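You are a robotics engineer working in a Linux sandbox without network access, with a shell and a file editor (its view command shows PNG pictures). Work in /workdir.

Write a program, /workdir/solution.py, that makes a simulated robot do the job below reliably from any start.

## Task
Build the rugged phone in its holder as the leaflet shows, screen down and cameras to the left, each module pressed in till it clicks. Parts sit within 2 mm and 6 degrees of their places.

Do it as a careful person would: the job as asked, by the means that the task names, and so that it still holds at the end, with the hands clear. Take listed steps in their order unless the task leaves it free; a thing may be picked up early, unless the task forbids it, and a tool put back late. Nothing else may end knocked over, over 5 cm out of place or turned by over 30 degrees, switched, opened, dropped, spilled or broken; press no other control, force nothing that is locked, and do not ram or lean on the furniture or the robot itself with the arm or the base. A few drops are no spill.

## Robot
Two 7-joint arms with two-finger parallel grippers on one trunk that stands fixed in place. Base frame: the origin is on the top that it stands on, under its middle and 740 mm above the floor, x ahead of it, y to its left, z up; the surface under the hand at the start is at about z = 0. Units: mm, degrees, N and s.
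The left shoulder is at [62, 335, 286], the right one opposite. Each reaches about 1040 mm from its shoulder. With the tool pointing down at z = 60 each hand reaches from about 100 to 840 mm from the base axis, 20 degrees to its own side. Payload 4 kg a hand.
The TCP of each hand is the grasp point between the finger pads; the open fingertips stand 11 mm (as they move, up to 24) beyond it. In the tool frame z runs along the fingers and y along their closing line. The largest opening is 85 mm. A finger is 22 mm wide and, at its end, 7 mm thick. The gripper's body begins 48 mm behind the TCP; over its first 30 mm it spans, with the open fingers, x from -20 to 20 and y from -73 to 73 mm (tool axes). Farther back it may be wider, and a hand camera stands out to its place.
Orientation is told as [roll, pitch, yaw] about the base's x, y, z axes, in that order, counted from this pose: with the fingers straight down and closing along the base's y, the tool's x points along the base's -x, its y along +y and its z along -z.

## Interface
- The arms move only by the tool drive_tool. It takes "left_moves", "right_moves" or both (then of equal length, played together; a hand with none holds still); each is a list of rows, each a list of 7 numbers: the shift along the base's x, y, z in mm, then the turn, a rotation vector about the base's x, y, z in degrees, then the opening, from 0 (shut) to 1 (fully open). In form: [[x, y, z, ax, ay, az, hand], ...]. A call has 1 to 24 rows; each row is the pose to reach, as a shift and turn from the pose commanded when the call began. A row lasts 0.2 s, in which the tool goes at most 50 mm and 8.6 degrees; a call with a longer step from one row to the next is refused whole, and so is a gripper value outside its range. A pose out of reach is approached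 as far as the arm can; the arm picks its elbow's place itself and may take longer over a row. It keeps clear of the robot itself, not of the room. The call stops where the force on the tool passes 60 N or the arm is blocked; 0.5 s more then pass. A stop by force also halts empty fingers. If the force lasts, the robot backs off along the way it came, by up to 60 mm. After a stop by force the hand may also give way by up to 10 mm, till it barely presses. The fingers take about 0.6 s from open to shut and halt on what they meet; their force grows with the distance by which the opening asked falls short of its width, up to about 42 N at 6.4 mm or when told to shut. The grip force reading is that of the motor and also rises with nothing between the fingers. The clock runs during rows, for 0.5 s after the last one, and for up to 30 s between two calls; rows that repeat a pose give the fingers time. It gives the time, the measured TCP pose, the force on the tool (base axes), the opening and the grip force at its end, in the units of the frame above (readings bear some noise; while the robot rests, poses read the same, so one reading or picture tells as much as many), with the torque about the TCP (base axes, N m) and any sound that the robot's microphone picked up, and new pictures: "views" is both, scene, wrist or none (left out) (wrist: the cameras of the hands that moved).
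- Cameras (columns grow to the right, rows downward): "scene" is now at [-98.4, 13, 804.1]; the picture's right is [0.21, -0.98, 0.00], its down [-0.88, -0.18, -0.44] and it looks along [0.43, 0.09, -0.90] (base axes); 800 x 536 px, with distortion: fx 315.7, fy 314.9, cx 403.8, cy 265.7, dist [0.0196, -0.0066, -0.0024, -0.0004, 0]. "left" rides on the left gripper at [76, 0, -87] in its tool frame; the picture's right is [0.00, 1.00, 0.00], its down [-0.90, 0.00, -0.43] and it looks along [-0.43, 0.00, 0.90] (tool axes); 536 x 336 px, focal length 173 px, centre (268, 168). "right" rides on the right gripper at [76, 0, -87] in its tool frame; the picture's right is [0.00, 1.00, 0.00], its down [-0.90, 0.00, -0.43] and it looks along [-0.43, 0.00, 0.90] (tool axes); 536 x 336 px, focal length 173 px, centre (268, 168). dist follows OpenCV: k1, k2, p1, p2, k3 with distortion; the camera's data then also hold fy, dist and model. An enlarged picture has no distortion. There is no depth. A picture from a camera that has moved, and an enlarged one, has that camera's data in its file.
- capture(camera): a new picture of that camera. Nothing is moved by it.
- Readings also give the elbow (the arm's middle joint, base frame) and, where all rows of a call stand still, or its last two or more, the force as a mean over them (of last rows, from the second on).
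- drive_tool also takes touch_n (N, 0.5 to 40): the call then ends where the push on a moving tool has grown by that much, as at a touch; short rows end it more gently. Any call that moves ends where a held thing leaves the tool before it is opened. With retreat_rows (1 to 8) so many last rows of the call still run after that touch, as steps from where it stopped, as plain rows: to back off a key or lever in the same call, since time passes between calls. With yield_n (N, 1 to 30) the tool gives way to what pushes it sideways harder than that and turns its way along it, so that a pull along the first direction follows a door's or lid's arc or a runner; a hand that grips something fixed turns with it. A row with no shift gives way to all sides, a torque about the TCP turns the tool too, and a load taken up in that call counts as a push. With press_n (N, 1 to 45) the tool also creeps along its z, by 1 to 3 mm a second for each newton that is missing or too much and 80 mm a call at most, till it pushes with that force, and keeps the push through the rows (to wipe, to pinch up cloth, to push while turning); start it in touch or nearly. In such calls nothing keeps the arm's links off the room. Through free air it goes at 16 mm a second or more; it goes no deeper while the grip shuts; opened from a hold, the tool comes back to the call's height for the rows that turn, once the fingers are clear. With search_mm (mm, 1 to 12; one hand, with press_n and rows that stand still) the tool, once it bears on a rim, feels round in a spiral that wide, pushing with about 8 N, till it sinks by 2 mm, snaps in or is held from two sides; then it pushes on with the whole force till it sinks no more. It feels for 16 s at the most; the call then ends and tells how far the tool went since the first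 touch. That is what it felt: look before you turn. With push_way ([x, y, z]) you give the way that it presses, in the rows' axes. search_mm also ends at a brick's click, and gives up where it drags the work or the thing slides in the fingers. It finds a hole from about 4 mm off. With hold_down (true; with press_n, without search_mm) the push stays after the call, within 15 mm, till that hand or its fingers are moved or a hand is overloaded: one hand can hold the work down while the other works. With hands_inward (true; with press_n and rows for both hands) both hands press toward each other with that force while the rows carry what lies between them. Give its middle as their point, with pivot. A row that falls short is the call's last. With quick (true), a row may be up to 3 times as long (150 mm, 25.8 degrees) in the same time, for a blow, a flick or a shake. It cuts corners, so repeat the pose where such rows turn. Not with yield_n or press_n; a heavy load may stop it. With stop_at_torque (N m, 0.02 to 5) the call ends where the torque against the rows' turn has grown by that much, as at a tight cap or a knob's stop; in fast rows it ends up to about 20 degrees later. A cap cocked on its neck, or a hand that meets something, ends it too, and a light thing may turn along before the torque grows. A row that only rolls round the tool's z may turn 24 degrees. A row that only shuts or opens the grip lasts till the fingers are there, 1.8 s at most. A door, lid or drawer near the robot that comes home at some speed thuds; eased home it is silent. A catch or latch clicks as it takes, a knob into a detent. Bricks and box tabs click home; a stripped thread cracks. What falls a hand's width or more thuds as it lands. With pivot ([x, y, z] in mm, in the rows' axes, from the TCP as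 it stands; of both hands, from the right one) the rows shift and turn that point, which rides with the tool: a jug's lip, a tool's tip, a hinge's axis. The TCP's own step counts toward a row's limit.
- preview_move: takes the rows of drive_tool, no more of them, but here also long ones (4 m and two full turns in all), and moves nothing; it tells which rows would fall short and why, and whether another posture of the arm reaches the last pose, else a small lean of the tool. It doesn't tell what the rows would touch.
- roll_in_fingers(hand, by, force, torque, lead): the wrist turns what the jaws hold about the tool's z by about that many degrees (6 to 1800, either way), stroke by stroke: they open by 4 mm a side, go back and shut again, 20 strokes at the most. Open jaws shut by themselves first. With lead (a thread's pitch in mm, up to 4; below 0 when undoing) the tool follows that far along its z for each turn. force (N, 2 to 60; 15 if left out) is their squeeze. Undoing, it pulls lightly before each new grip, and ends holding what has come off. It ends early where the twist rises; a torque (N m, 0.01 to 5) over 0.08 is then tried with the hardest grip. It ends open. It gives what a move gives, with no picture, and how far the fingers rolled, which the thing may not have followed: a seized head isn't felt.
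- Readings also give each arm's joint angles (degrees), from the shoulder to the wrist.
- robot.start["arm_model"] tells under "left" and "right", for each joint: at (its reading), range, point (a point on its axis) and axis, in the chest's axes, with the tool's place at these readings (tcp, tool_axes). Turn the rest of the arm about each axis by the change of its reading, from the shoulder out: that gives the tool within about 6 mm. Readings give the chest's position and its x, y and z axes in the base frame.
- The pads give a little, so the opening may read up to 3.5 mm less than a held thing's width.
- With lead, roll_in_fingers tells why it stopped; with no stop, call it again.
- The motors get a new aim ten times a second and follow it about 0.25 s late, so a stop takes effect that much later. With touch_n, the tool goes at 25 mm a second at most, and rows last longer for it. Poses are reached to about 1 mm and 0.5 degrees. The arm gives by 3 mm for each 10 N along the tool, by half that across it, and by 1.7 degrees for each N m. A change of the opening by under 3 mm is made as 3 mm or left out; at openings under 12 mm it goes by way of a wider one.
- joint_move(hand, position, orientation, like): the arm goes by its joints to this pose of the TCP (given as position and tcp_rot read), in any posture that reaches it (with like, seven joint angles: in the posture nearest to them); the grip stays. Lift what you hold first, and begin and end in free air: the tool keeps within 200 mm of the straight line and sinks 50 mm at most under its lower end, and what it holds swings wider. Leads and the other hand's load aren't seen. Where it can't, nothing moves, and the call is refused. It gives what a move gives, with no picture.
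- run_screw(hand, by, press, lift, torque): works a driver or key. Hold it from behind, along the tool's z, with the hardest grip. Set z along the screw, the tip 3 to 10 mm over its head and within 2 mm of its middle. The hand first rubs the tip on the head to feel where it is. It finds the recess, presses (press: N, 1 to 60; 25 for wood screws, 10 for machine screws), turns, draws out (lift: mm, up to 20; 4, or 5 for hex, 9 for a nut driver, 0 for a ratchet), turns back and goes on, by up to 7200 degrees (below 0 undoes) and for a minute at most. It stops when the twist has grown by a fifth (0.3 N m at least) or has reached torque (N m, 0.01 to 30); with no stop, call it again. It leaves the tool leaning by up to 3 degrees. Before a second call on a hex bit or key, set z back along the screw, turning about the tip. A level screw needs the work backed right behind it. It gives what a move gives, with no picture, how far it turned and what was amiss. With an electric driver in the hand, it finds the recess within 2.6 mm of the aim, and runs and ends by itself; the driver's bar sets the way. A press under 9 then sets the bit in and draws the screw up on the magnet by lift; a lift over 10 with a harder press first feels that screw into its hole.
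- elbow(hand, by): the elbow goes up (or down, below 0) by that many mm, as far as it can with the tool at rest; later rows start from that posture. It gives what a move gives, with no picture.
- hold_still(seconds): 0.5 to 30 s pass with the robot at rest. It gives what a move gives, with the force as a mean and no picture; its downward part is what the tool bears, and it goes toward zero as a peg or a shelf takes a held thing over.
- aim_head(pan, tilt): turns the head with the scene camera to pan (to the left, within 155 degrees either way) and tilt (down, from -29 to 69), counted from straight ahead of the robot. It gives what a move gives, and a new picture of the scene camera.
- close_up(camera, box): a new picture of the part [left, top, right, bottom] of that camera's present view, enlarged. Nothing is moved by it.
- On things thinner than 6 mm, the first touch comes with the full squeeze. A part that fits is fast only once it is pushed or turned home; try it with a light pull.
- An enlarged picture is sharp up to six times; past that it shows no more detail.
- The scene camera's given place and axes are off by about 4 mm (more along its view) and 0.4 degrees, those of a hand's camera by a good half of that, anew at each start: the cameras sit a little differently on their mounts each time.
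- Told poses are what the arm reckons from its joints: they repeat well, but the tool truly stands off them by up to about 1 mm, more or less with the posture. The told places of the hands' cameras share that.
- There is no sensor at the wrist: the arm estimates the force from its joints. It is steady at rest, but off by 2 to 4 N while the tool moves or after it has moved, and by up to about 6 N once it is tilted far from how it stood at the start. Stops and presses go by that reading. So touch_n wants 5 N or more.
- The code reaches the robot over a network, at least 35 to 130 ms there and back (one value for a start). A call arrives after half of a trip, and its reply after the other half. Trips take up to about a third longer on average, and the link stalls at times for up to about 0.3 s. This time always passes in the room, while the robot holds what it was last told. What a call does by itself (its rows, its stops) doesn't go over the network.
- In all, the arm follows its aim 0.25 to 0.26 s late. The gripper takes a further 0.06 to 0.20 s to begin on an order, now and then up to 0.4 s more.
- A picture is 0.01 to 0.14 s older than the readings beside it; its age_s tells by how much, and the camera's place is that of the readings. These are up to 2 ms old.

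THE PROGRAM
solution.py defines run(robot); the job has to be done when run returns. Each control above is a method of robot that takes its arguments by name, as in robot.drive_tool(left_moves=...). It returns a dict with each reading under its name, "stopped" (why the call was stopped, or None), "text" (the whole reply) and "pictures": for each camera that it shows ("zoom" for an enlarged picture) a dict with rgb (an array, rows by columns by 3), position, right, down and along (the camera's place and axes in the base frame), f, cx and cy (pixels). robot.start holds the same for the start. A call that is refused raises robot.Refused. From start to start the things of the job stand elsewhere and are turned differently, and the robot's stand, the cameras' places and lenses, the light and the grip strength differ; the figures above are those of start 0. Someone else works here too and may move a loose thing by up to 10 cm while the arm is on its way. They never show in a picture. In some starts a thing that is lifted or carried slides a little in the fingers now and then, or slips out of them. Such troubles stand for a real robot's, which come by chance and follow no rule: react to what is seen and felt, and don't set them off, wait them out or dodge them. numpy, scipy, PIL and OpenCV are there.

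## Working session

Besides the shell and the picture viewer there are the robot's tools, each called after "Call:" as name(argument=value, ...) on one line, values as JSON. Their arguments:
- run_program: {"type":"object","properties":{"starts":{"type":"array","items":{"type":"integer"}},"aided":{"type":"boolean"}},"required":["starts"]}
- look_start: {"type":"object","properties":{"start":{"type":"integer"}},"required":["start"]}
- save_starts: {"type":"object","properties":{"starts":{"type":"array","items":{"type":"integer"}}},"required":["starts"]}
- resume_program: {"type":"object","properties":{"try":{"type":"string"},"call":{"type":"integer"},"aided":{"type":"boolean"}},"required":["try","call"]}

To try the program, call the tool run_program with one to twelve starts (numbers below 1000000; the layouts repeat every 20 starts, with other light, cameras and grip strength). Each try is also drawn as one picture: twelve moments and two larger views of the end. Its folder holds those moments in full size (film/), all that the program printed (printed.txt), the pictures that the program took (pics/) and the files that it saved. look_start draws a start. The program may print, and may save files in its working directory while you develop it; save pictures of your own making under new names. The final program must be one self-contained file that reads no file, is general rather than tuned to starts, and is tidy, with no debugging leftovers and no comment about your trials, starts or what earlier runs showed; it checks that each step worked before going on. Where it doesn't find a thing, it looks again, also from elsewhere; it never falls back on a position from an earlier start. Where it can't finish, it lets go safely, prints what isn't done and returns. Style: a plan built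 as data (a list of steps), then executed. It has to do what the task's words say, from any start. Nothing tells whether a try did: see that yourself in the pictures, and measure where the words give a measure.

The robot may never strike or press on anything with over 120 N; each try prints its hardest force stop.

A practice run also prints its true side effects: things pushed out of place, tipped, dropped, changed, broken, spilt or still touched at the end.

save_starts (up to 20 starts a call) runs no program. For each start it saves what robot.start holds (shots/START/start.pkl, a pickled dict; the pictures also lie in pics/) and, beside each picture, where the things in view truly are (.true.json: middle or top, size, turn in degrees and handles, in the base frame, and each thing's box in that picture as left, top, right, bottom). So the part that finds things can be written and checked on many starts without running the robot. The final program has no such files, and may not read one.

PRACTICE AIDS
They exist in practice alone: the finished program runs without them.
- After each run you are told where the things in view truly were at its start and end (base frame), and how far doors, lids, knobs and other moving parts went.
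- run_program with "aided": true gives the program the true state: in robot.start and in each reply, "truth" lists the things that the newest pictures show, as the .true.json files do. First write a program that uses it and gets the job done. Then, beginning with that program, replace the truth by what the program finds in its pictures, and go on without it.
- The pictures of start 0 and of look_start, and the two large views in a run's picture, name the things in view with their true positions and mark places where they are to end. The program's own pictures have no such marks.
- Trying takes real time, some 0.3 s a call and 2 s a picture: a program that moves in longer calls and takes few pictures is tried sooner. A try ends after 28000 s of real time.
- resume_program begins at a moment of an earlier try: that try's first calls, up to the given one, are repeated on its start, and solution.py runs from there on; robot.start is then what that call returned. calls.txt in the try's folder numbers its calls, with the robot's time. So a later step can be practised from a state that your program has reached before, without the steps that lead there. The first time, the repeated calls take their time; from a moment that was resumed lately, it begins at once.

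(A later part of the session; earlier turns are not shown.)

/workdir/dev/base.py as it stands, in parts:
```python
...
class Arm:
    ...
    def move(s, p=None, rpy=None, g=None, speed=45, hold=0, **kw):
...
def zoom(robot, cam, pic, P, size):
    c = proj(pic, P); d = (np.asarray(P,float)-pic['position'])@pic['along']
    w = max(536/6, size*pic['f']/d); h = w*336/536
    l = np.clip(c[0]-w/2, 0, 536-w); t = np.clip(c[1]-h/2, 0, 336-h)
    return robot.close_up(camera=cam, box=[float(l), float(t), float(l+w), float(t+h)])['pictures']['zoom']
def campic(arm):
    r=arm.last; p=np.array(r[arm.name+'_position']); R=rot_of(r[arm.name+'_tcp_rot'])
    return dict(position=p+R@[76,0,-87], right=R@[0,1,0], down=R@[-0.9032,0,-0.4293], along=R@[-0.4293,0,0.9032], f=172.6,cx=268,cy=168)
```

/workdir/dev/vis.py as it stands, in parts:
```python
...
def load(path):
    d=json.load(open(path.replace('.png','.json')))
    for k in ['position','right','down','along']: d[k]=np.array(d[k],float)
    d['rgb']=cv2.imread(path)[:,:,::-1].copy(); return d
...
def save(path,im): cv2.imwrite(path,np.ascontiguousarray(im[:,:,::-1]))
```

View /workdir/pics/a.png

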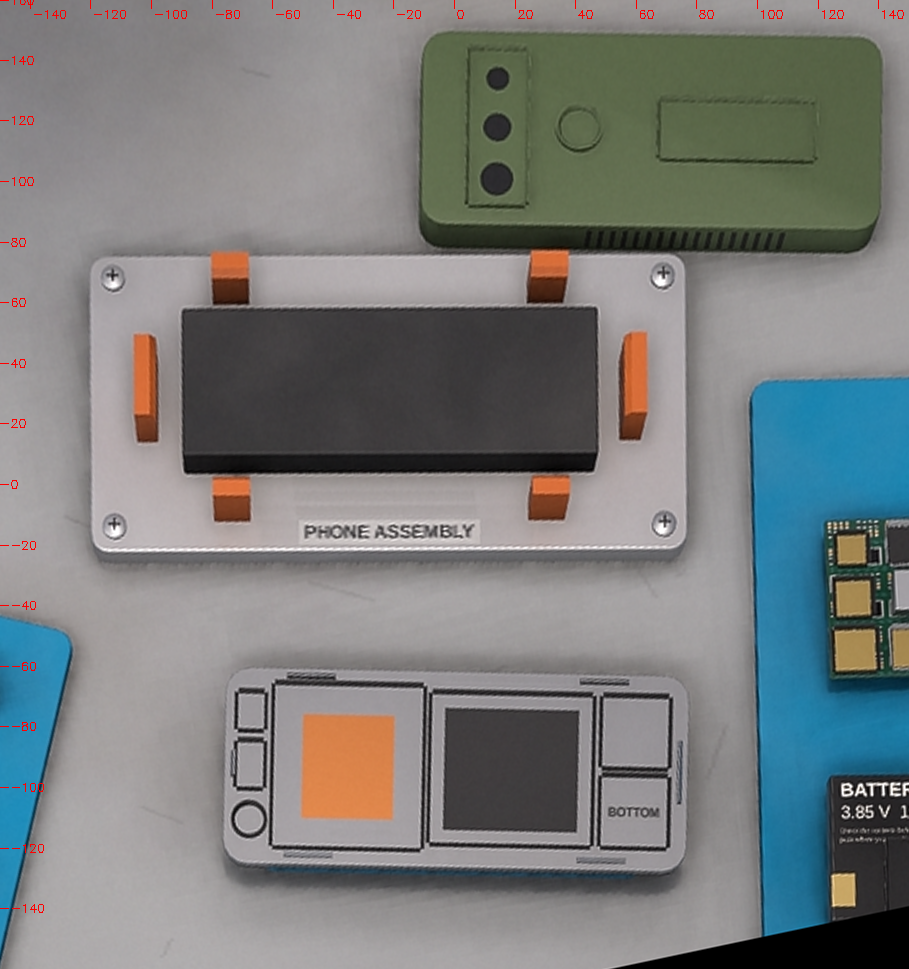

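```bash
cd /workdir; cat dev/base.py > solution.py; cat >> solution.py <<'EOF'
def run(robot):
    L=Arm(robot,'left'); R=Arm(robot,'right')
    out={}
    def shot(arm,name,P,size,off,z=55,yaw=0):
        a=np.radians(yaw); 
        arm.move([P[0]+off*np.cos(a),P[1]+off*np.sin(a),z],rpy=[0,0,yaw])
        out[name]=zoom(robot,arm.name,campic(arm),P,size)
        out[name]['P']=P
    R.move([350,-300,150])
    for n,P,s in [('board',[304,-188,18],100),('cell',[220,-189,19],100),('coil',[218,-265,16],50),('window',[233,-327,17],90),('ribbon',[298,-292,19],95),('grip',[350,-291,17],70)]:
        shot(R,n+'_t',P,s,76); shot(R,n+'_o',P,s,-20)
    R.move([350,-400,200])
    L.move([350,200,150])
    for n,P in [('antenna',[302,216,17]),('charge',[314,267,18]),('speaker',[157,144,18]),('shield',[290,165,17]),('card',[169,195,17]),('large',[241,231,19]),('medium',[193,296,19]),('small',[277,115,18]),('link',[228,174,19]),('ear',[254,281,18]),('motor',[181,245,17]),('finger',[216,130,17])]:
        shot(L,n+'_t',P,50,76); shot(L,n+'_o',P,50,0)
    for i,y in enumerate([10,-41,-92]):
        shot(L,f'frame{i}_t',[247,y,18],115,76,z=60); shot(L,f'frame{i}_o',[247,y,18],100,-20,z=60)
    for i,y in enumerate([35,-19,-75]):
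        shot(L,f'holder{i}_t',[372,y,18],150,76,z=60); shot(L,f'holder{i}_o',[372,y,18],130,-20,z=60)
    for i,y in enumerate([-60,-107,-150]):
        shot(L,f'cover{i}_o',[460,y,13],100,-20,z=60)
        shot(L,f'cover{i}_t',[460,y,13],100,40,z=60)
    pickle.dump(out,open('survey.pkl','wb'))
EOF
```

```text
(no output)
```

Call:
run_program(starts=[0])

```text
start 0: the program ran to its end; ended at 91 s after 111 calls; force stops 0; side effects: rp leaflet is still touched; picture: runs/004_start0/film.png
truly, at the start (base frame, mm): screen frame middle [247.0, -41.0, 16.0], turned -91.0 degrees; antenna block middle [302.0, 216.0, 16.0], turned -111.0 degrees; main board middle [304.0, -188.0, 16.0], turned -88.0 degrees; charge board middle [314.0, 267.0, 16.0], turned -99.0 degrees; loudspeaker middle [157.0, 144.0, 16.0], turned -102.0 degrees; copper shield middle [290.0, 165.0, 15.0], turned -106.0 degrees; card module middle [169.0, 195.0, 15.0], turned -98.0 degrees; large camera middle [241.0, 231.0, 17.0], turned -105.0 degrees; medium camera middle [193.0, 296.0, 16.0], turned -111.0 degrees; small camera middle [277.0, 115.0, 16.0], turned -103.0 degrees; phone cell middle [220.0, -189.0, 17.0], turned -90.0 degrees; charging coil middle [218.0, -265.0, 14.0], turned -87.0 degrees; red power link middle [228.0, 174.0, 17.0], turned -104.0 degrees; orange bridge ribbon middle [298.0, -292.0, 17.0], turned -91.0 degrees; green back cover middle [460.0, -107.0, 7.0], turned -91.0 degrees; camera window middle [233.0, -327.0, 15.0], turned -85.0 degrees
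truly, at the end (base frame, mm): screen frame middle [247.0, -41.0, 16.0], turned -91.0 degrees; antenna block middle [302.0, 216.0, 16.0], turned -111.0 degrees; main board middle [304.0, -188.0, 16.0], turned -88.0 degrees; charge board middle [314.0, 267.0, 16.0], turned -99.0 degrees; loudspeaker middle [157.0, 144.0, 16.0], turned -102.0 degrees; copper shield middle [290.0, 165.0, 15.0], turned -106.0 degrees; card module middle [169.0, 195.0, 15.0], turned -98.0 degrees; large camera middle [241.0, 231.0, 17.0], turned -105.0 degrees; medium camera middle [193.0, 296.0, 16.0], turned -111.0 degrees; small camera middle [277.0, 115.0, 16.0], turned -103.0 degrees; phone cell middle [220.0, -189.0, 17.0], turned -90.0 degrees; charging coil middle [218.0, -265.0, 14.0], turned -87.0 degrees; red power link middle [228.0, 174.0, 17.0], turned -104.0 degrees; orange bridge ribbon middle [298.0, -292.0, 17.0], turned -91.0 degrees; green back cover middle [460.0, -107.0, 7.0], turned -91.0 degrees; camera window middle [233.0, -327.0, 15.0], turned -85.0 degrees
```

View /workdir/runs/004_start0/film.png

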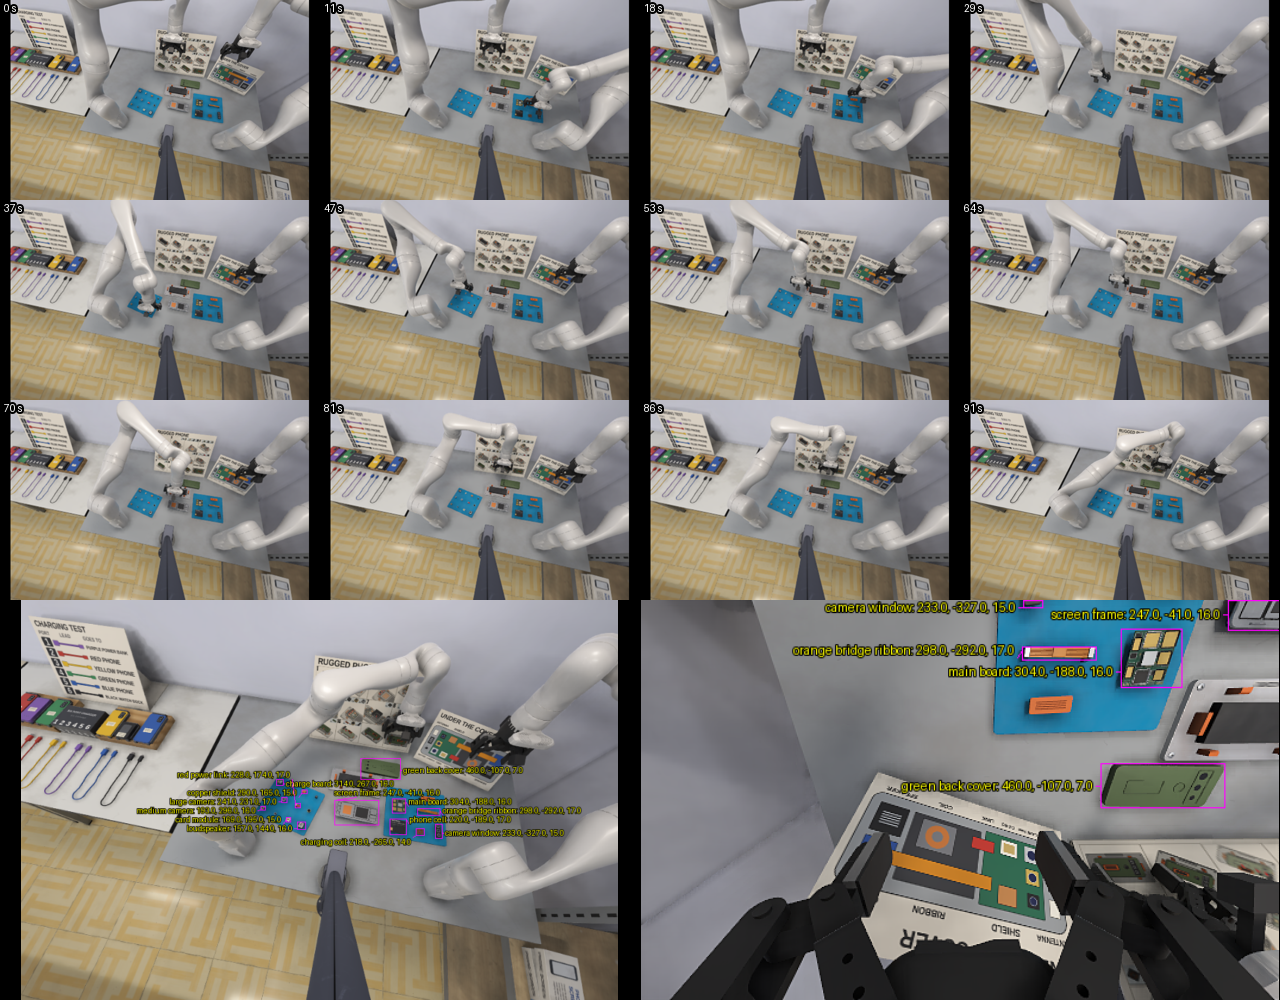

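```bash
cd /workdir; python3 - <<'EOF'
import sys; sys.path.insert(0,'/workdir/dev')
from vis import *
import pickle
S=pickle.load(open('runs/004_start0/survey.pkl','rb'))
def mont(names,cols,fn,rot=True):
    ims=[]
    for n in names:
        im=np.ascontiguousarray(S[n]['rgb'][::-1,::-1]); cv2.putText(im,n,(5,15),0,0.5,(255,0,0)); ims.append(im)
    while len(ims)%cols: ims.append(ims[0]*0)
    save(fn,np.vstack([np.hstack(ims[i:i+cols]) for i in range(0,len(ims),cols)]))
k=list(S)
mont(k[0:12:2]+k[1:12:2],3,'pics/a.png')
mont(k[12:36:2],3,'pics/b.png')
mont(k[13:36:2],3,'pics/c.png')
mont(k[36:48:2]+k[37:48:2]+k[48::2]+k[49::2],3,'pics/d.png')
EOF
```

```text
(no output)
```

View /workdir/pics/a.png

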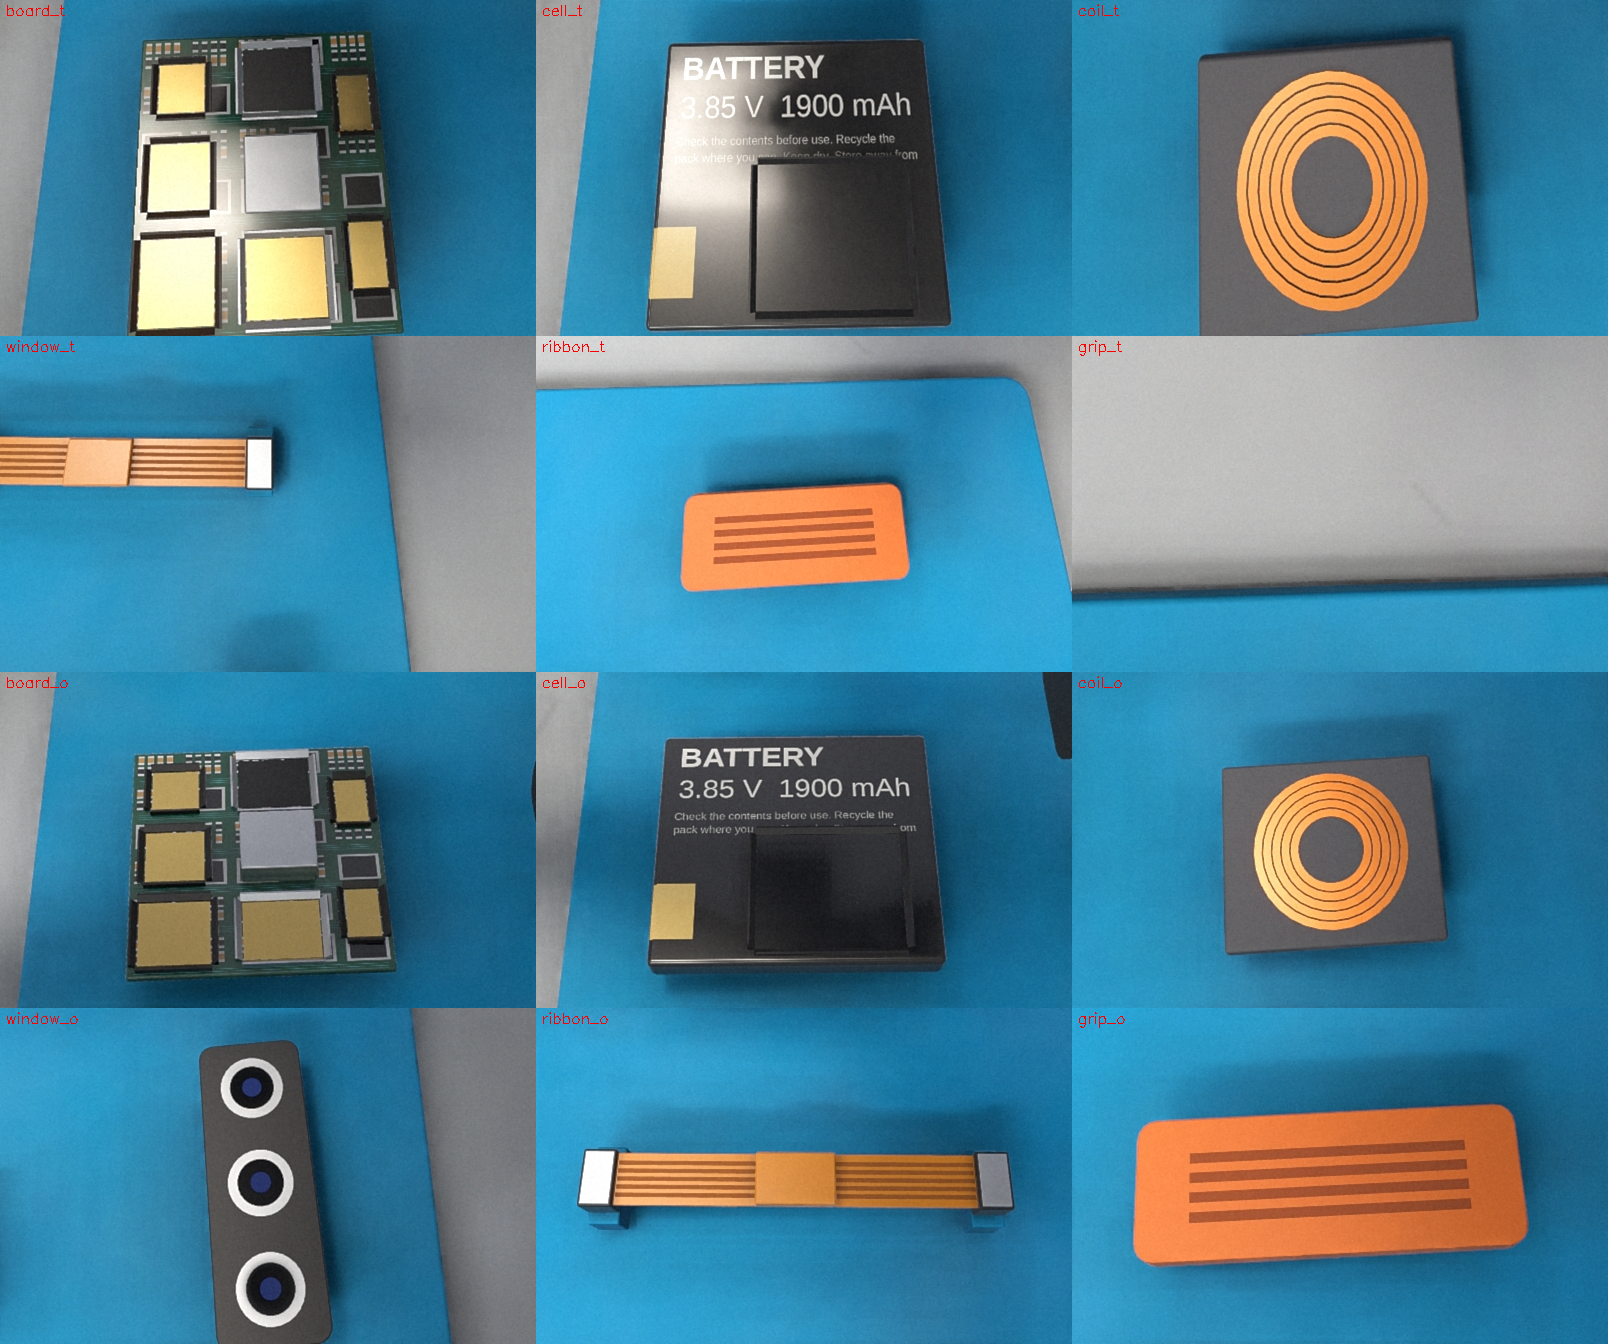

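```bash
cd /workdir; python3 - <<'EOF'
import pickle, numpy as np
S=pickle.load(open('runs/004_start0/survey.pkl','rb'))
for n,p in S.items():
    print(n,p['P'],np.round(p['position']+np.array([76,0,-87]),0), np.round(p['along'],2))
EOF
cat runs/004_start0/printed.txt | head
```

```text
board_t [304, -188, 18] [ 380. -188.   56.] [ 0.43 -0.   -0.9 ]
board_o [304, -188, 18] [ 284. -186.   56.] [ 0.43 -0.   -0.9 ]
cell_t [220, -189, 19] [ 296. -188.   56.] [ 0.43 -0.   -0.9 ]
cell_o [220, -189, 19] [ 230. -187.   56.] [ 0.43 -0.   -0.9 ]
coil_t [218, -265, 16] [ 324. -264.   56.] [ 0.43 -0.   -0.9 ]
coil_o [218, -265, 16] [ 269. -263.   57.] [ 0.42 -0.   -0.91]
window_t [233, -327, 17] [ 381. -325.   57.] [ 0.42 -0.   -0.91]
window_o [233, -327, 17] [ 285. -325.   57.] [ 0.43 -0.   -0.9 ]
ribbon_t [298, -292, 19] [ 445. -290.   58.] [ 0.42 -0.   -0.91]
ribbon_o [298, -292, 19] [ 350. -290.   58.] [ 0.42 -0.   -0.91]
grip_t [350, -291, 17] [ 497. -289.   58.] [ 0.42 -0.   -0.91]
grip_o [350, -291, 17] [ 402. -289.   58.] [ 0.42 -0.   -0.91]
antenna_t [302, 216, 17] [378. 217.  55.] [ 0.43 -0.   -0.9 ]
antenna_o [302, 216, 17] [302. 217.  55.] [ 0.43 -0.   -0.9 ]
charge_t [314, 267, 18] [390. 269.  55.] [ 0.43 -0.   -0.9 ]
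charge_o [314, 267, 18] [314. 268.  55.] [ 0.43 -0.   -0.9 ]
speaker_t [157, 144, 18] [233. 144.  56.] [ 0.43  0.   -0.9 ]
speaker_o [157, 144, 18] [176. 143.  56.] [ 0.43 -0.   -0.9 ]
shield_t [290, 165, 17] [384. 164.  56.] [ 0.43 -0.   -0.9 ]
shield_o [290, 165, 17] [310. 164.  56.] [ 0.43 -0.   -0.9 ]
card_t [169, 195, 17] [264. 194.  56.] [ 0.43 -0.   -0.9 ]
card_o [169, 195, 17] [232. 193.  57.] [ 0.42  0.01 -0.91]
large_t [241, 231, 19] [379. 229.  57.] [ 0.43  0.01 -0.9 ]
large_o [241, 231, 19] [303. 229.  57.] [ 0.43  0.01 -0.91]
medium_t [193, 296, 19] [332. 294.  56.] [ 0.42  0.   -0.91]
medium_o [193, 296, 19] [276. 294.  57.] [ 0.42  0.01 -0.91]
small_t [277, 115, 18] [435. 113.  58.] [ 0.42  0.01 -0.91]
small_o [277, 115, 18] [359. 114.  58.] [ 0.43  0.01 -0.9 ]
link_t [228, 174, 19] [387. 171.  58.] [ 0.42  0.01 -0.91]
link_o [228, 174, 19] [310. 171.  58.] [ 0.43  0.01 -0.9 ]
ear_t [254, 281, 18] [413. 279.  57.] [ 0.42  0.01 -0.91]
ear_o [254, 281, 18] [336. 278.  57.] [ 0.43  0.01 -0.9 ]
motor_t [181, 245, 17] [339. 243.  58.] [ 0.42  0.01 -0.91]
motor_o [181, 245, 17] [264. 242.  58.] [ 0.42  0.01 -0.91]
finger_t [216, 130, 17] [374. 128.  57.] [ 0.42  0.01 -0.91]
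finger_o [216, 130, 17] [299. 128.  58.] [ 0.42  0.01 -0.91]
frame0_t [247, 10, 18] [406.   7.  64.] [ 0.42  0.01 -0.91]
frame0_o [247, 10, 18] [310.   7.  62.] [ 0.42  0.01 -0.91]
frame1_t [247, -41, 18] [406. -44.  63.] [ 0.42  0.01 -0.91]
frame1_o [247, -41, 18] [310. -44.  62.] [ 0.43  0.01 -0.9 ]
frame2_t [247, -92, 18] [406. -94.  62.] [ 0.42  0.01 -0.91]
frame2_o [247, -92, 18] [309. -94.  63.] [ 0.43  0.01 -0.9 ]
holder0_t [372, 35, 18] [530.  32.  62.] [ 0.42  0.01 -0.91]
holder0_o [372, 35, 18] [434.  32.  62.] [ 0.43  0.01 -0.91]
holder1_t [372, -19, 18] [531. -21.  64.] [ 0.42  0.01 -0.91]
holder1_o [372, -19, 18] [435. -21.  62.] [ 0.42  0.01 -0.91]
holder2_t [372, -75, 18] [530. -78.  62.] [ 0.42  0.01 -0.91]
holder2_o [372, -75, 18] [434. -77.  63.] [ 0.43  0.01 -0.9 ]
cover0_o [460, -60, 13] [523. -62.  62.] [ 0.42  0.01 -0.91]
cover0_t [460, -60, 13] [576. -64.  65.] [ 0.41  0.01 -0.91]
cover1_o [460, -107, 13] [ 522. -110.   62.] [ 0.42  0.01 -0.91]
cover1_t [460, -107, 13] [ 576. -112.   65.] [ 0.41  0.01 -0.91]
cover2_o [460, -150, 13] [ 523. -153.   62.] [ 0.42  0.01 -0.91]
cover2_t [460, -150, 13] [ 576. -154.   64.] [ 0.41  0.01 -0.91]
```

```bash
cd /workdir; cat > dev/layouts.py <<'EOF'
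import json, numpy as np
def truth(s):
    T={}
    for c in ['scene','left','right']:
        d=json.load(open(f'/workdir/shots/{s}/pics/000_{c}.true.json'))
        for t in d['things']: T[t['name']]=np.array([*t['centre'][:2],t['yaw']])
    return T
def fit(A,B):
    a=A.mean(0);b=B.mean(0);H=(A-a).T@(B-b)
    th=np.arctan2(H[0,1]-H[1,0],H[0,0]+H[1,1]);R=np.array([[np.cos(th),-np.sin(th)],[np.sin(th),np.cos(th)]])
    return R,b-R@a,np.degrees(th)
LM=['antenna block','card module','charge board','copper shield','earpiece','fingerprint reader','large camera','loudspeaker','medium camera','red power link','small camera','vibration coin motor']
RM=['main board','phone cell','charging coil','orange bridge ribbon','camera window','orange finger grip']
def full():
    T=[truth(s) for s in range(20)]
    T[0]['orange finger grip']=np.array([350,-291,-88.])
    for G in (LM,RM):
        M={n:T[0][n] for n in G if n in T[0]}
        for it in range(3):
            acc={}
            for t in T:
                c=[n for n in M if n in t]
                R,o,th=fit(np.array([t[n][:2] for n in c]),np.array([M[n][:2] for n in c]))
                for n in G:
                    if n in t: acc.setdefault(n,[]).append([*(R@t[n][:2]+o),t[n][2]+th])
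            M={n:np.mean(v,0) for n,v in acc.items()}
        for t in T:
            c=[n for n in M if n in t]
            R,o,th=fit(np.array([M[n][:2] for n in c]),np.array([t[n][:2] for n in c]))
            for n in G: t[n]=np.array([*(R@M[n][:2]+o),M[n][2]+th])
    return T
if __name__=='__main__':
    T=full()
    for s,t in enumerate(T):
        o=[]
        for n,p in t.items():
            dl=np.hypot(p[0]-60,p[1]-330);dr=np.hypot(p[0]-60,p[1]+330)
            own=dl if n in LM else dr
            if own<245: o.append(f"{n.split()[0] if n.split()[0] not in('orange','red') else n.split()[-1]}:{dl:.0f}/{dr:.0f}"+('!!' if max(dl,dr)>720 else ''))
        print(s,' '.join(o))
EOF
python3 dev/layouts.py
```

```text
0 loudspeaker:210/484 card:174/536 large:207/589 medium:138/640 phone:543/213 charging:616/170 link:229/531 ribbon:666/241 camera:679/173 earpiece:200/641 vibration:148/588
1 loudspeaker:132/720 link:209/767!! fingerprint:187/721!! card:166/771!! vibration:208/824!!
2 earpiece:189/644 charge:244/681 card:226/523 large:221/602 medium:140/610 phone:597/173 charging:670/150 ribbon:717/232 camera:734/175!! vibration:181/566
3 camera:457/235
4 vibration:217/666 loudspeaker:229/562 card:217/614 medium:229/718 charging:603/214 camera:657/182
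5 phone:616/172 charging:692/171 camera:754/209!!
6 earpiece:186/671 charge:242/713 card:219/552 large:216/632 medium:135/632 phone:612/236 charging:684/221 vibration:174/591 camera:748/244!!
7 loudspeaker:141/752!! card:189/801!! small:223/718 charging:455/240 link:212/777!! camera:517/205 fingerprint:176/733!! vibration:239/850!!
8 loudspeaker:237/537 card:230/589 phone:588/174 charging:664/176 vibration:234/641 camera:724/214!!
9 screen:448/232 earpiece:140/522 antenna:164/542 charge:113/571 copper:215/517 large:184/490 medium:185/476 charging:699/242 link:236/459 vibration:220/441
10 earpiece:217/691 card:236/572 large:243/653 medium:162/652 phone:638/230 charging:710/225 vibration:196/611
11 vibration:176/599 earpiece:180/680 main:615/243 charge:234/727!! card:222/566 large:214/646 medium:133/635 phone:611/160 charging:687/160 camera:748/200!!
12 loudspeaker:226/689 card:214/731!! medium:227/819!! charging:462/229 camera:525/185 vibration:214/775!!
13 earpiece:210/678 card:238/559 large:239/640 medium:158/638 phone:577/235 charging:617/164 ribbon:698/198 vibration:195/598 camera:667/125 grip:741/242!!
14 vibration:218/811!! loudspeaker:129/713 card:171/761!! small:230/679 link:205/738!! fingerprint:175/693 camera:486/220
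15 camera:646/217
16 loudspeaker:228/665 camera:668/229
17 vibration:167/756!! loudspeaker:118/653 card:135/704 large:215/753!! medium:207/808!! small:242/652 link:189/695 fingerprint:180/649 camera:524/217
18 vibration:208/812!! loudspeaker:136/708 card:168/760!! link:213/753!! fingerprint:193/707
19 earpiece:243/720 main:608/230 loudspeaker:243/552 card:212/599 medium:181/695 phone:627/147 charging:701/174 vibration:190/647 camera:757/225!!
```

View /workdir/pics/c.png

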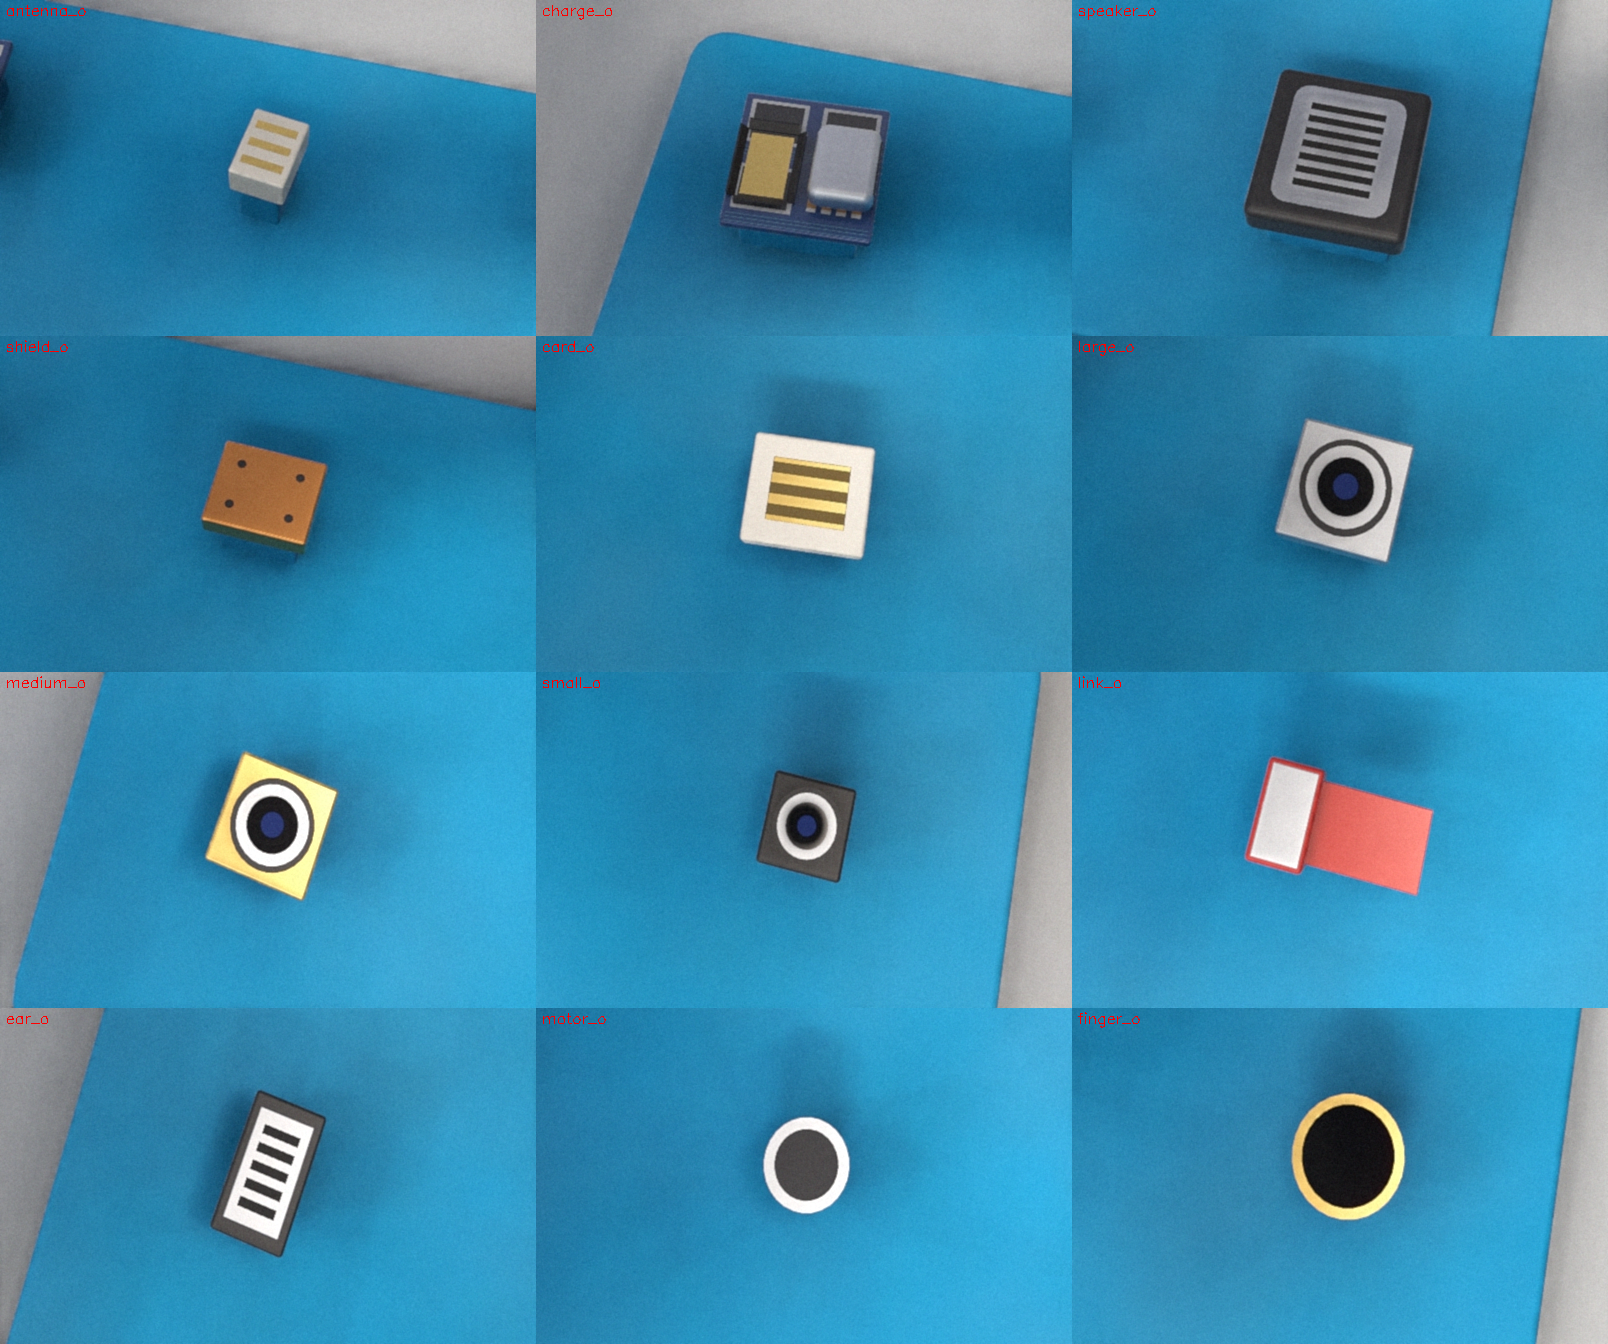

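View /workdir/pics/d.png

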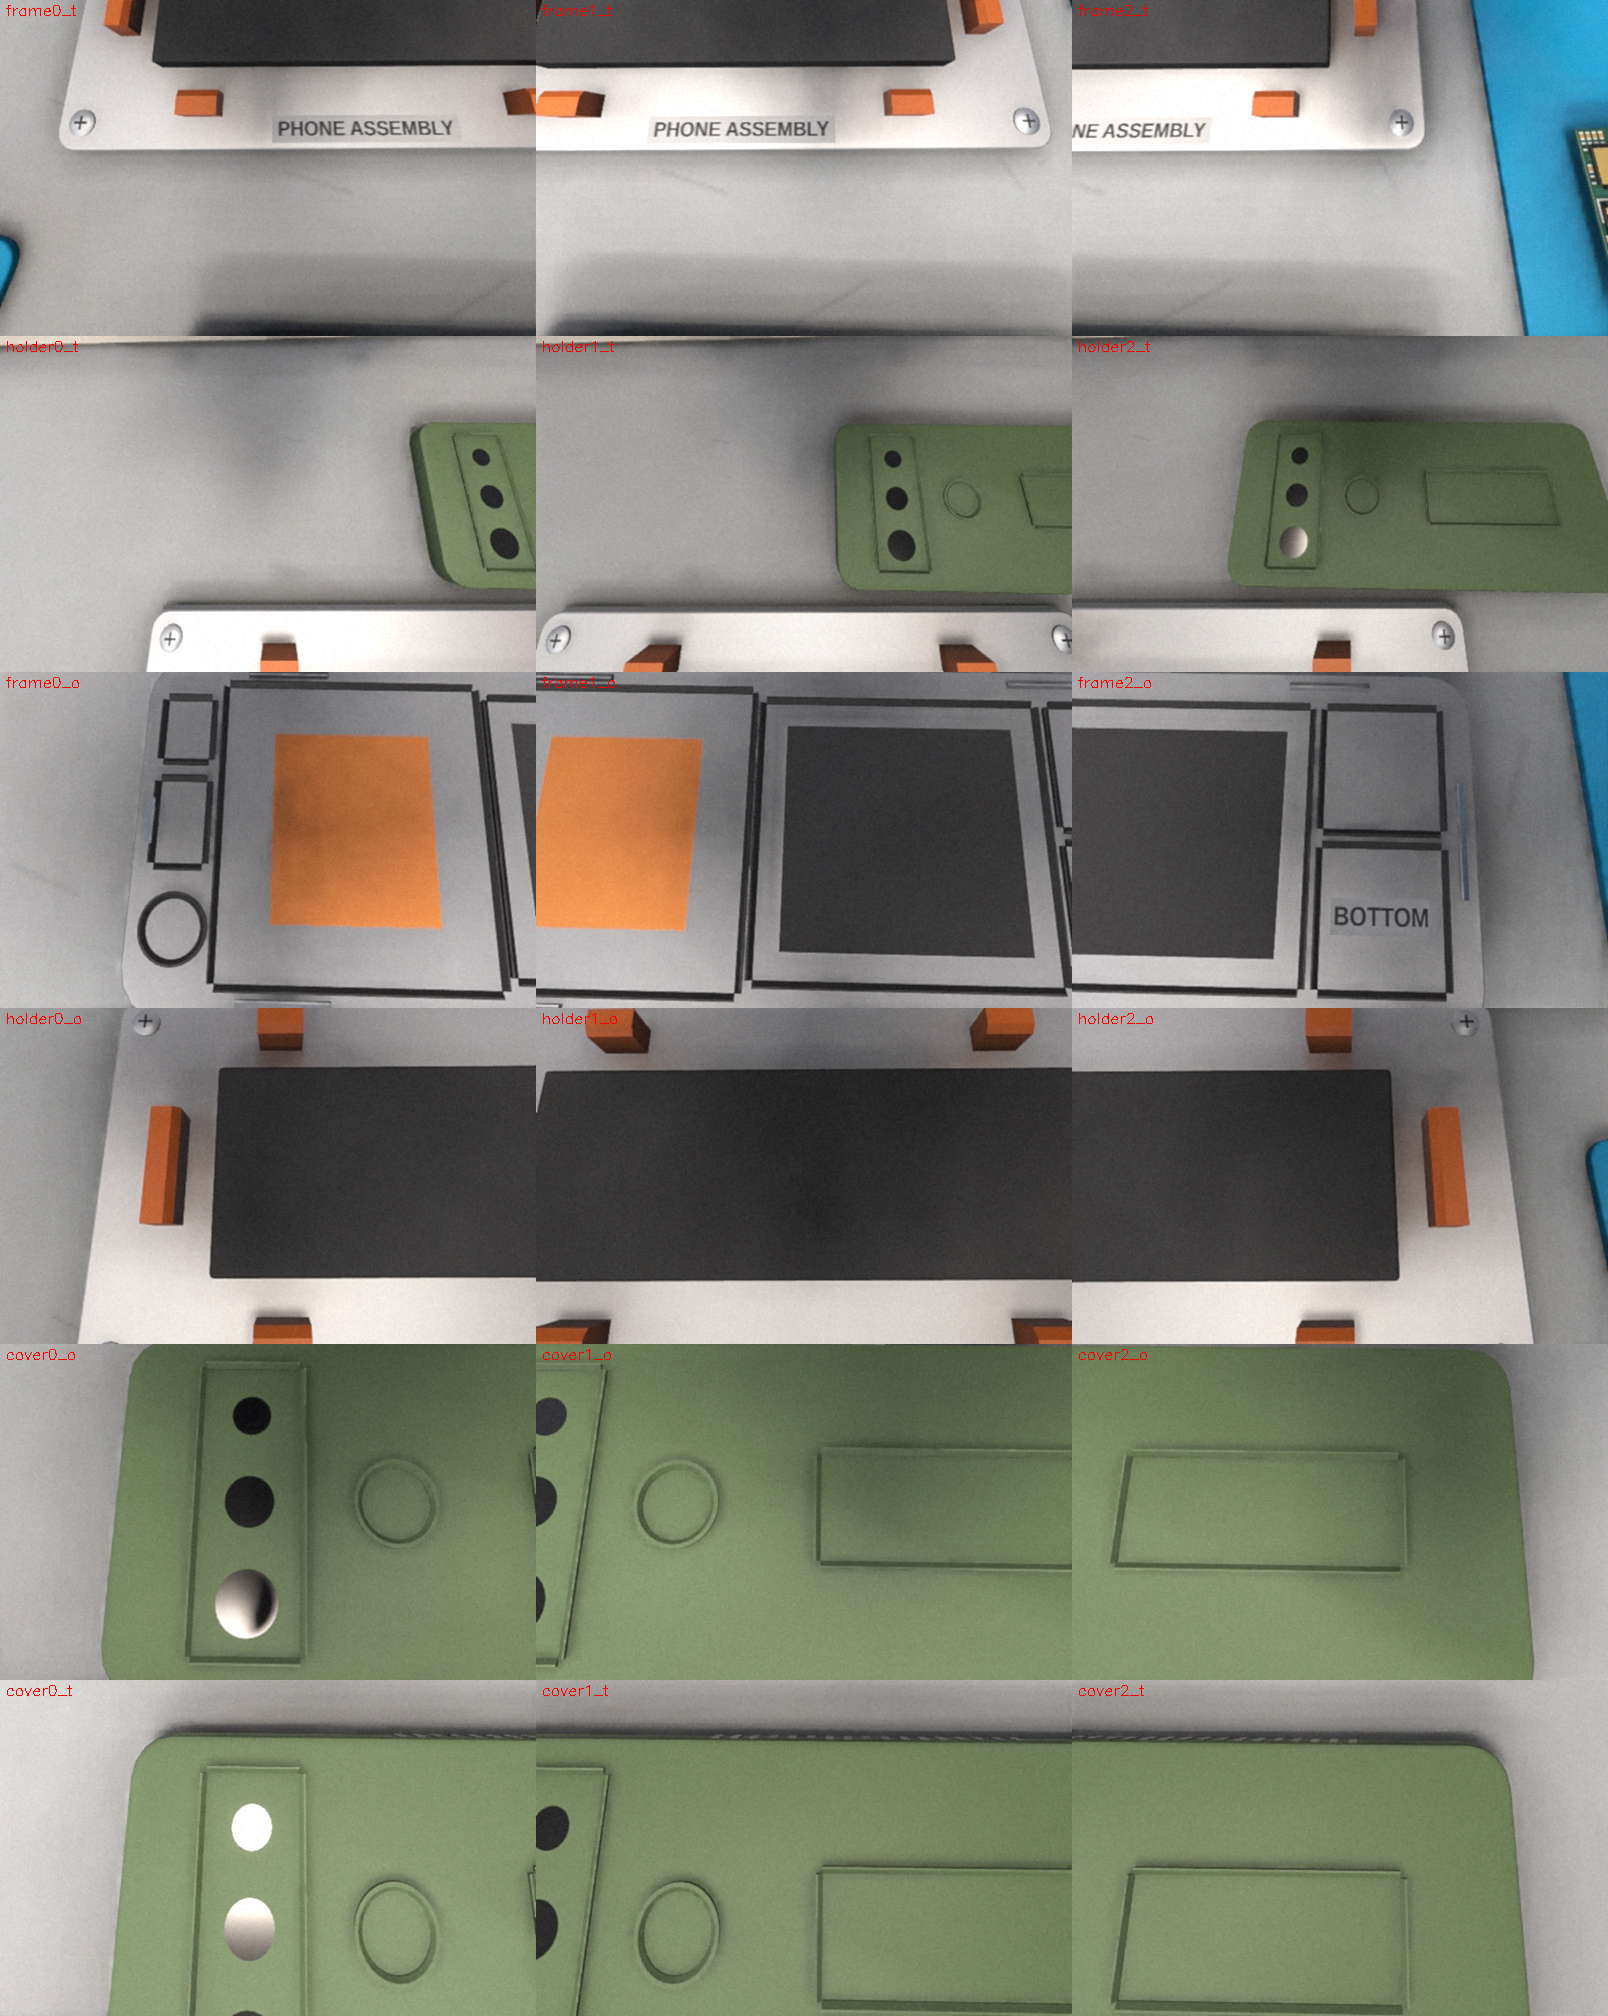

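```bash
cd /workdir; cat > dev/base.py <<'EOF'
import numpy as np, cv2, pickle
from scipy.spatial.transform import Rotation as Rot
np.set_printoptions(precision=2, suppress=True, linewidth=160)
R0 = np.diag([-1., 1., -1.])
def rot_of(rpy): return Rot.from_euler('xyz', rpy, degrees=True).as_matrix() @ R0
class Arm:
    def __init__(s, robot, name):
        s.robot, s.name = robot, name
        s.last = robot.start
        s.g=min(1,max(0,s.last[name+'_opening']/85.3))
    p=property(lambda s: np.array(s.last[s.name+'_position'],float))
    R=property(lambda s: rot_of(s.last[s.name+'_tcp_rot']))
    F=property(lambda s: np.array(s.last[s.name+'_wrist_force'],float))
    w=property(lambda s: s.last[s.name+'_opening'])
    def rows(s, rows, **kw):
        s.last = s.robot.drive_tool(**{s.name+'_moves': [[float(x) for x in w] for w in rows]}, **kw)
        s.g=rows[-1][6]
        return s.last
    def rel(s,d,n=1,hold=0,g=None,**kw):
        g = s.g if g is None else g
        rows=[[*(np.array(d)*k/n),0,0,0,g] for k in range(1,n+1)]
        return s.rows(rows+[rows[-1]]*hold,**kw)
    def move(s, p=None, rpy=None, g=None, speed=45, hold=0, **kw):
        p = s.p if p is None else np.array(p, float)
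        R = s.R if rpy is None else rot_of(rpy)
        g = s.g if g is None else g
        while True:
            d = p - s.p; rv = Rot.from_matrix(R @ s.R.T).as_rotvec(degrees=True)
            n = max(1, int(np.ceil(max(np.linalg.norm(d)/speed, np.linalg.norm(rv)/8))))
            m = min(n, 24-hold)
            rows = [[*(d*k/n), *(rv*k/n), g] for k in range(1, m+1)]
            if m==n: rows += [rows[-1]]*hold
            r = s.rows(rows, **kw)
            if r['stopped']:
                print('STOP', r['stopped']); return r
            if m == n: return r
def proj(pic, P):
    d = np.asarray(P, float) - pic['position']
    z = d @ pic['along']
    return np.stack([pic['cx'] + pic['f']*(d @ pic['right'])/z, pic['cy'] + pic['f']*(d @ pic['down'])/z], -1)
def zoom(robot, cam, pic, P, size):
    c = proj(pic, P); d = (np.asarray(P,float)-pic['position'])@pic['along']
    w = max(536/6, size*pic['f']/d); h = w*336/536
    l = np.clip(c[0]-w/2, 0, 536-w); t = np.clip(c[1]-h/2, 0, 336-h)
    return robot.close_up(camera=cam, box=[float(l), float(t), float(l+w), float(t+h)])['pictures']['zoom']
def campic(arm):
    p=arm.p; R=arm.R
    return dict(position=p+R@[76,0,-87], right=R@[0,1,0], down=R@[-0.9032,0,-0.4293], along=R@[-0.4293,0,0.9032], f=172.6,cx=268,cy=168)
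def shot(arm,P,size):
    z=dict(zoom(arm.robot,arm.name,campic(arm),P,size)); z.update(tcp=arm.p,R=arm.R,w=arm.w,P=np.array(P,float),hand=arm.name); return z
EOF
cat dev/base.py > solution.py; cat >> solution.py <<'EOF'
def run(robot):
    L=Arm(robot,'left'); R=Arm(robot,'right')
    out={}
    def st(a,tag): print(tag,a.last['time_s'],a.p,a.last[a.name+'_tcp_rot'],a.F,a.w,a.last[a.name+'_finger_force'],a.last['stopped'])
    R.move([400,-400,200])
    L.move([420,200,80],rpy=[0,0,0]); st(L,'arr')
    for i in range(3): L.rel([0,0,0]); st(L,'still')
    for d in [[.2,0,0]]*4+[[-.2,0,0]]*4+[[0,.3,0]]*3+[[0,-.3,0]]*3+[[0,0,-.3]]*3+[[0,0,.3]]*3+[[0,0,-10],[10,0,0],[-10,0,0],[0,10,0],[0,-10,0],[0,0,10]]:
        L.rel(d); st(L,str(d))
    for g in [1,.8,.6,.4,.25,.15,.1,0.05,0]:
        L.rel([0,0,0],g=g,hold=2); st(L,f'g{g}')
        out[f'g{g}']=shot(L,L.p+[0,0,-10],max(60,g*85+45))
    for g in [0,.15,.3,.6,.76,1]:
        L.move([420,200,32],g=g,hold=3)
        r=L.rel([0,0,-26],n=13,touch_n=6); st(L,f'touch{g}')
        L.last=robot.hold_still(seconds=0.5); st(L,'   held')
        if g==0:
            print(r['text'])
            for k in range(3): L.rel([0,0,-2],hold=2); st(L,'   push')
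        L.rel([0,0,10])
    L.move([300,250,80])
    r=L.move([200,250,80]); print(r['text'])
    L.rel([0,0,0]); st(L,'after')
    print(robot.preview_move(left_moves=[[-60,0,0,0,0,0,1]]))
    pickle.dump(out,open('fingers.pkl','wb'))
EOF
```

```text
(no output)
```

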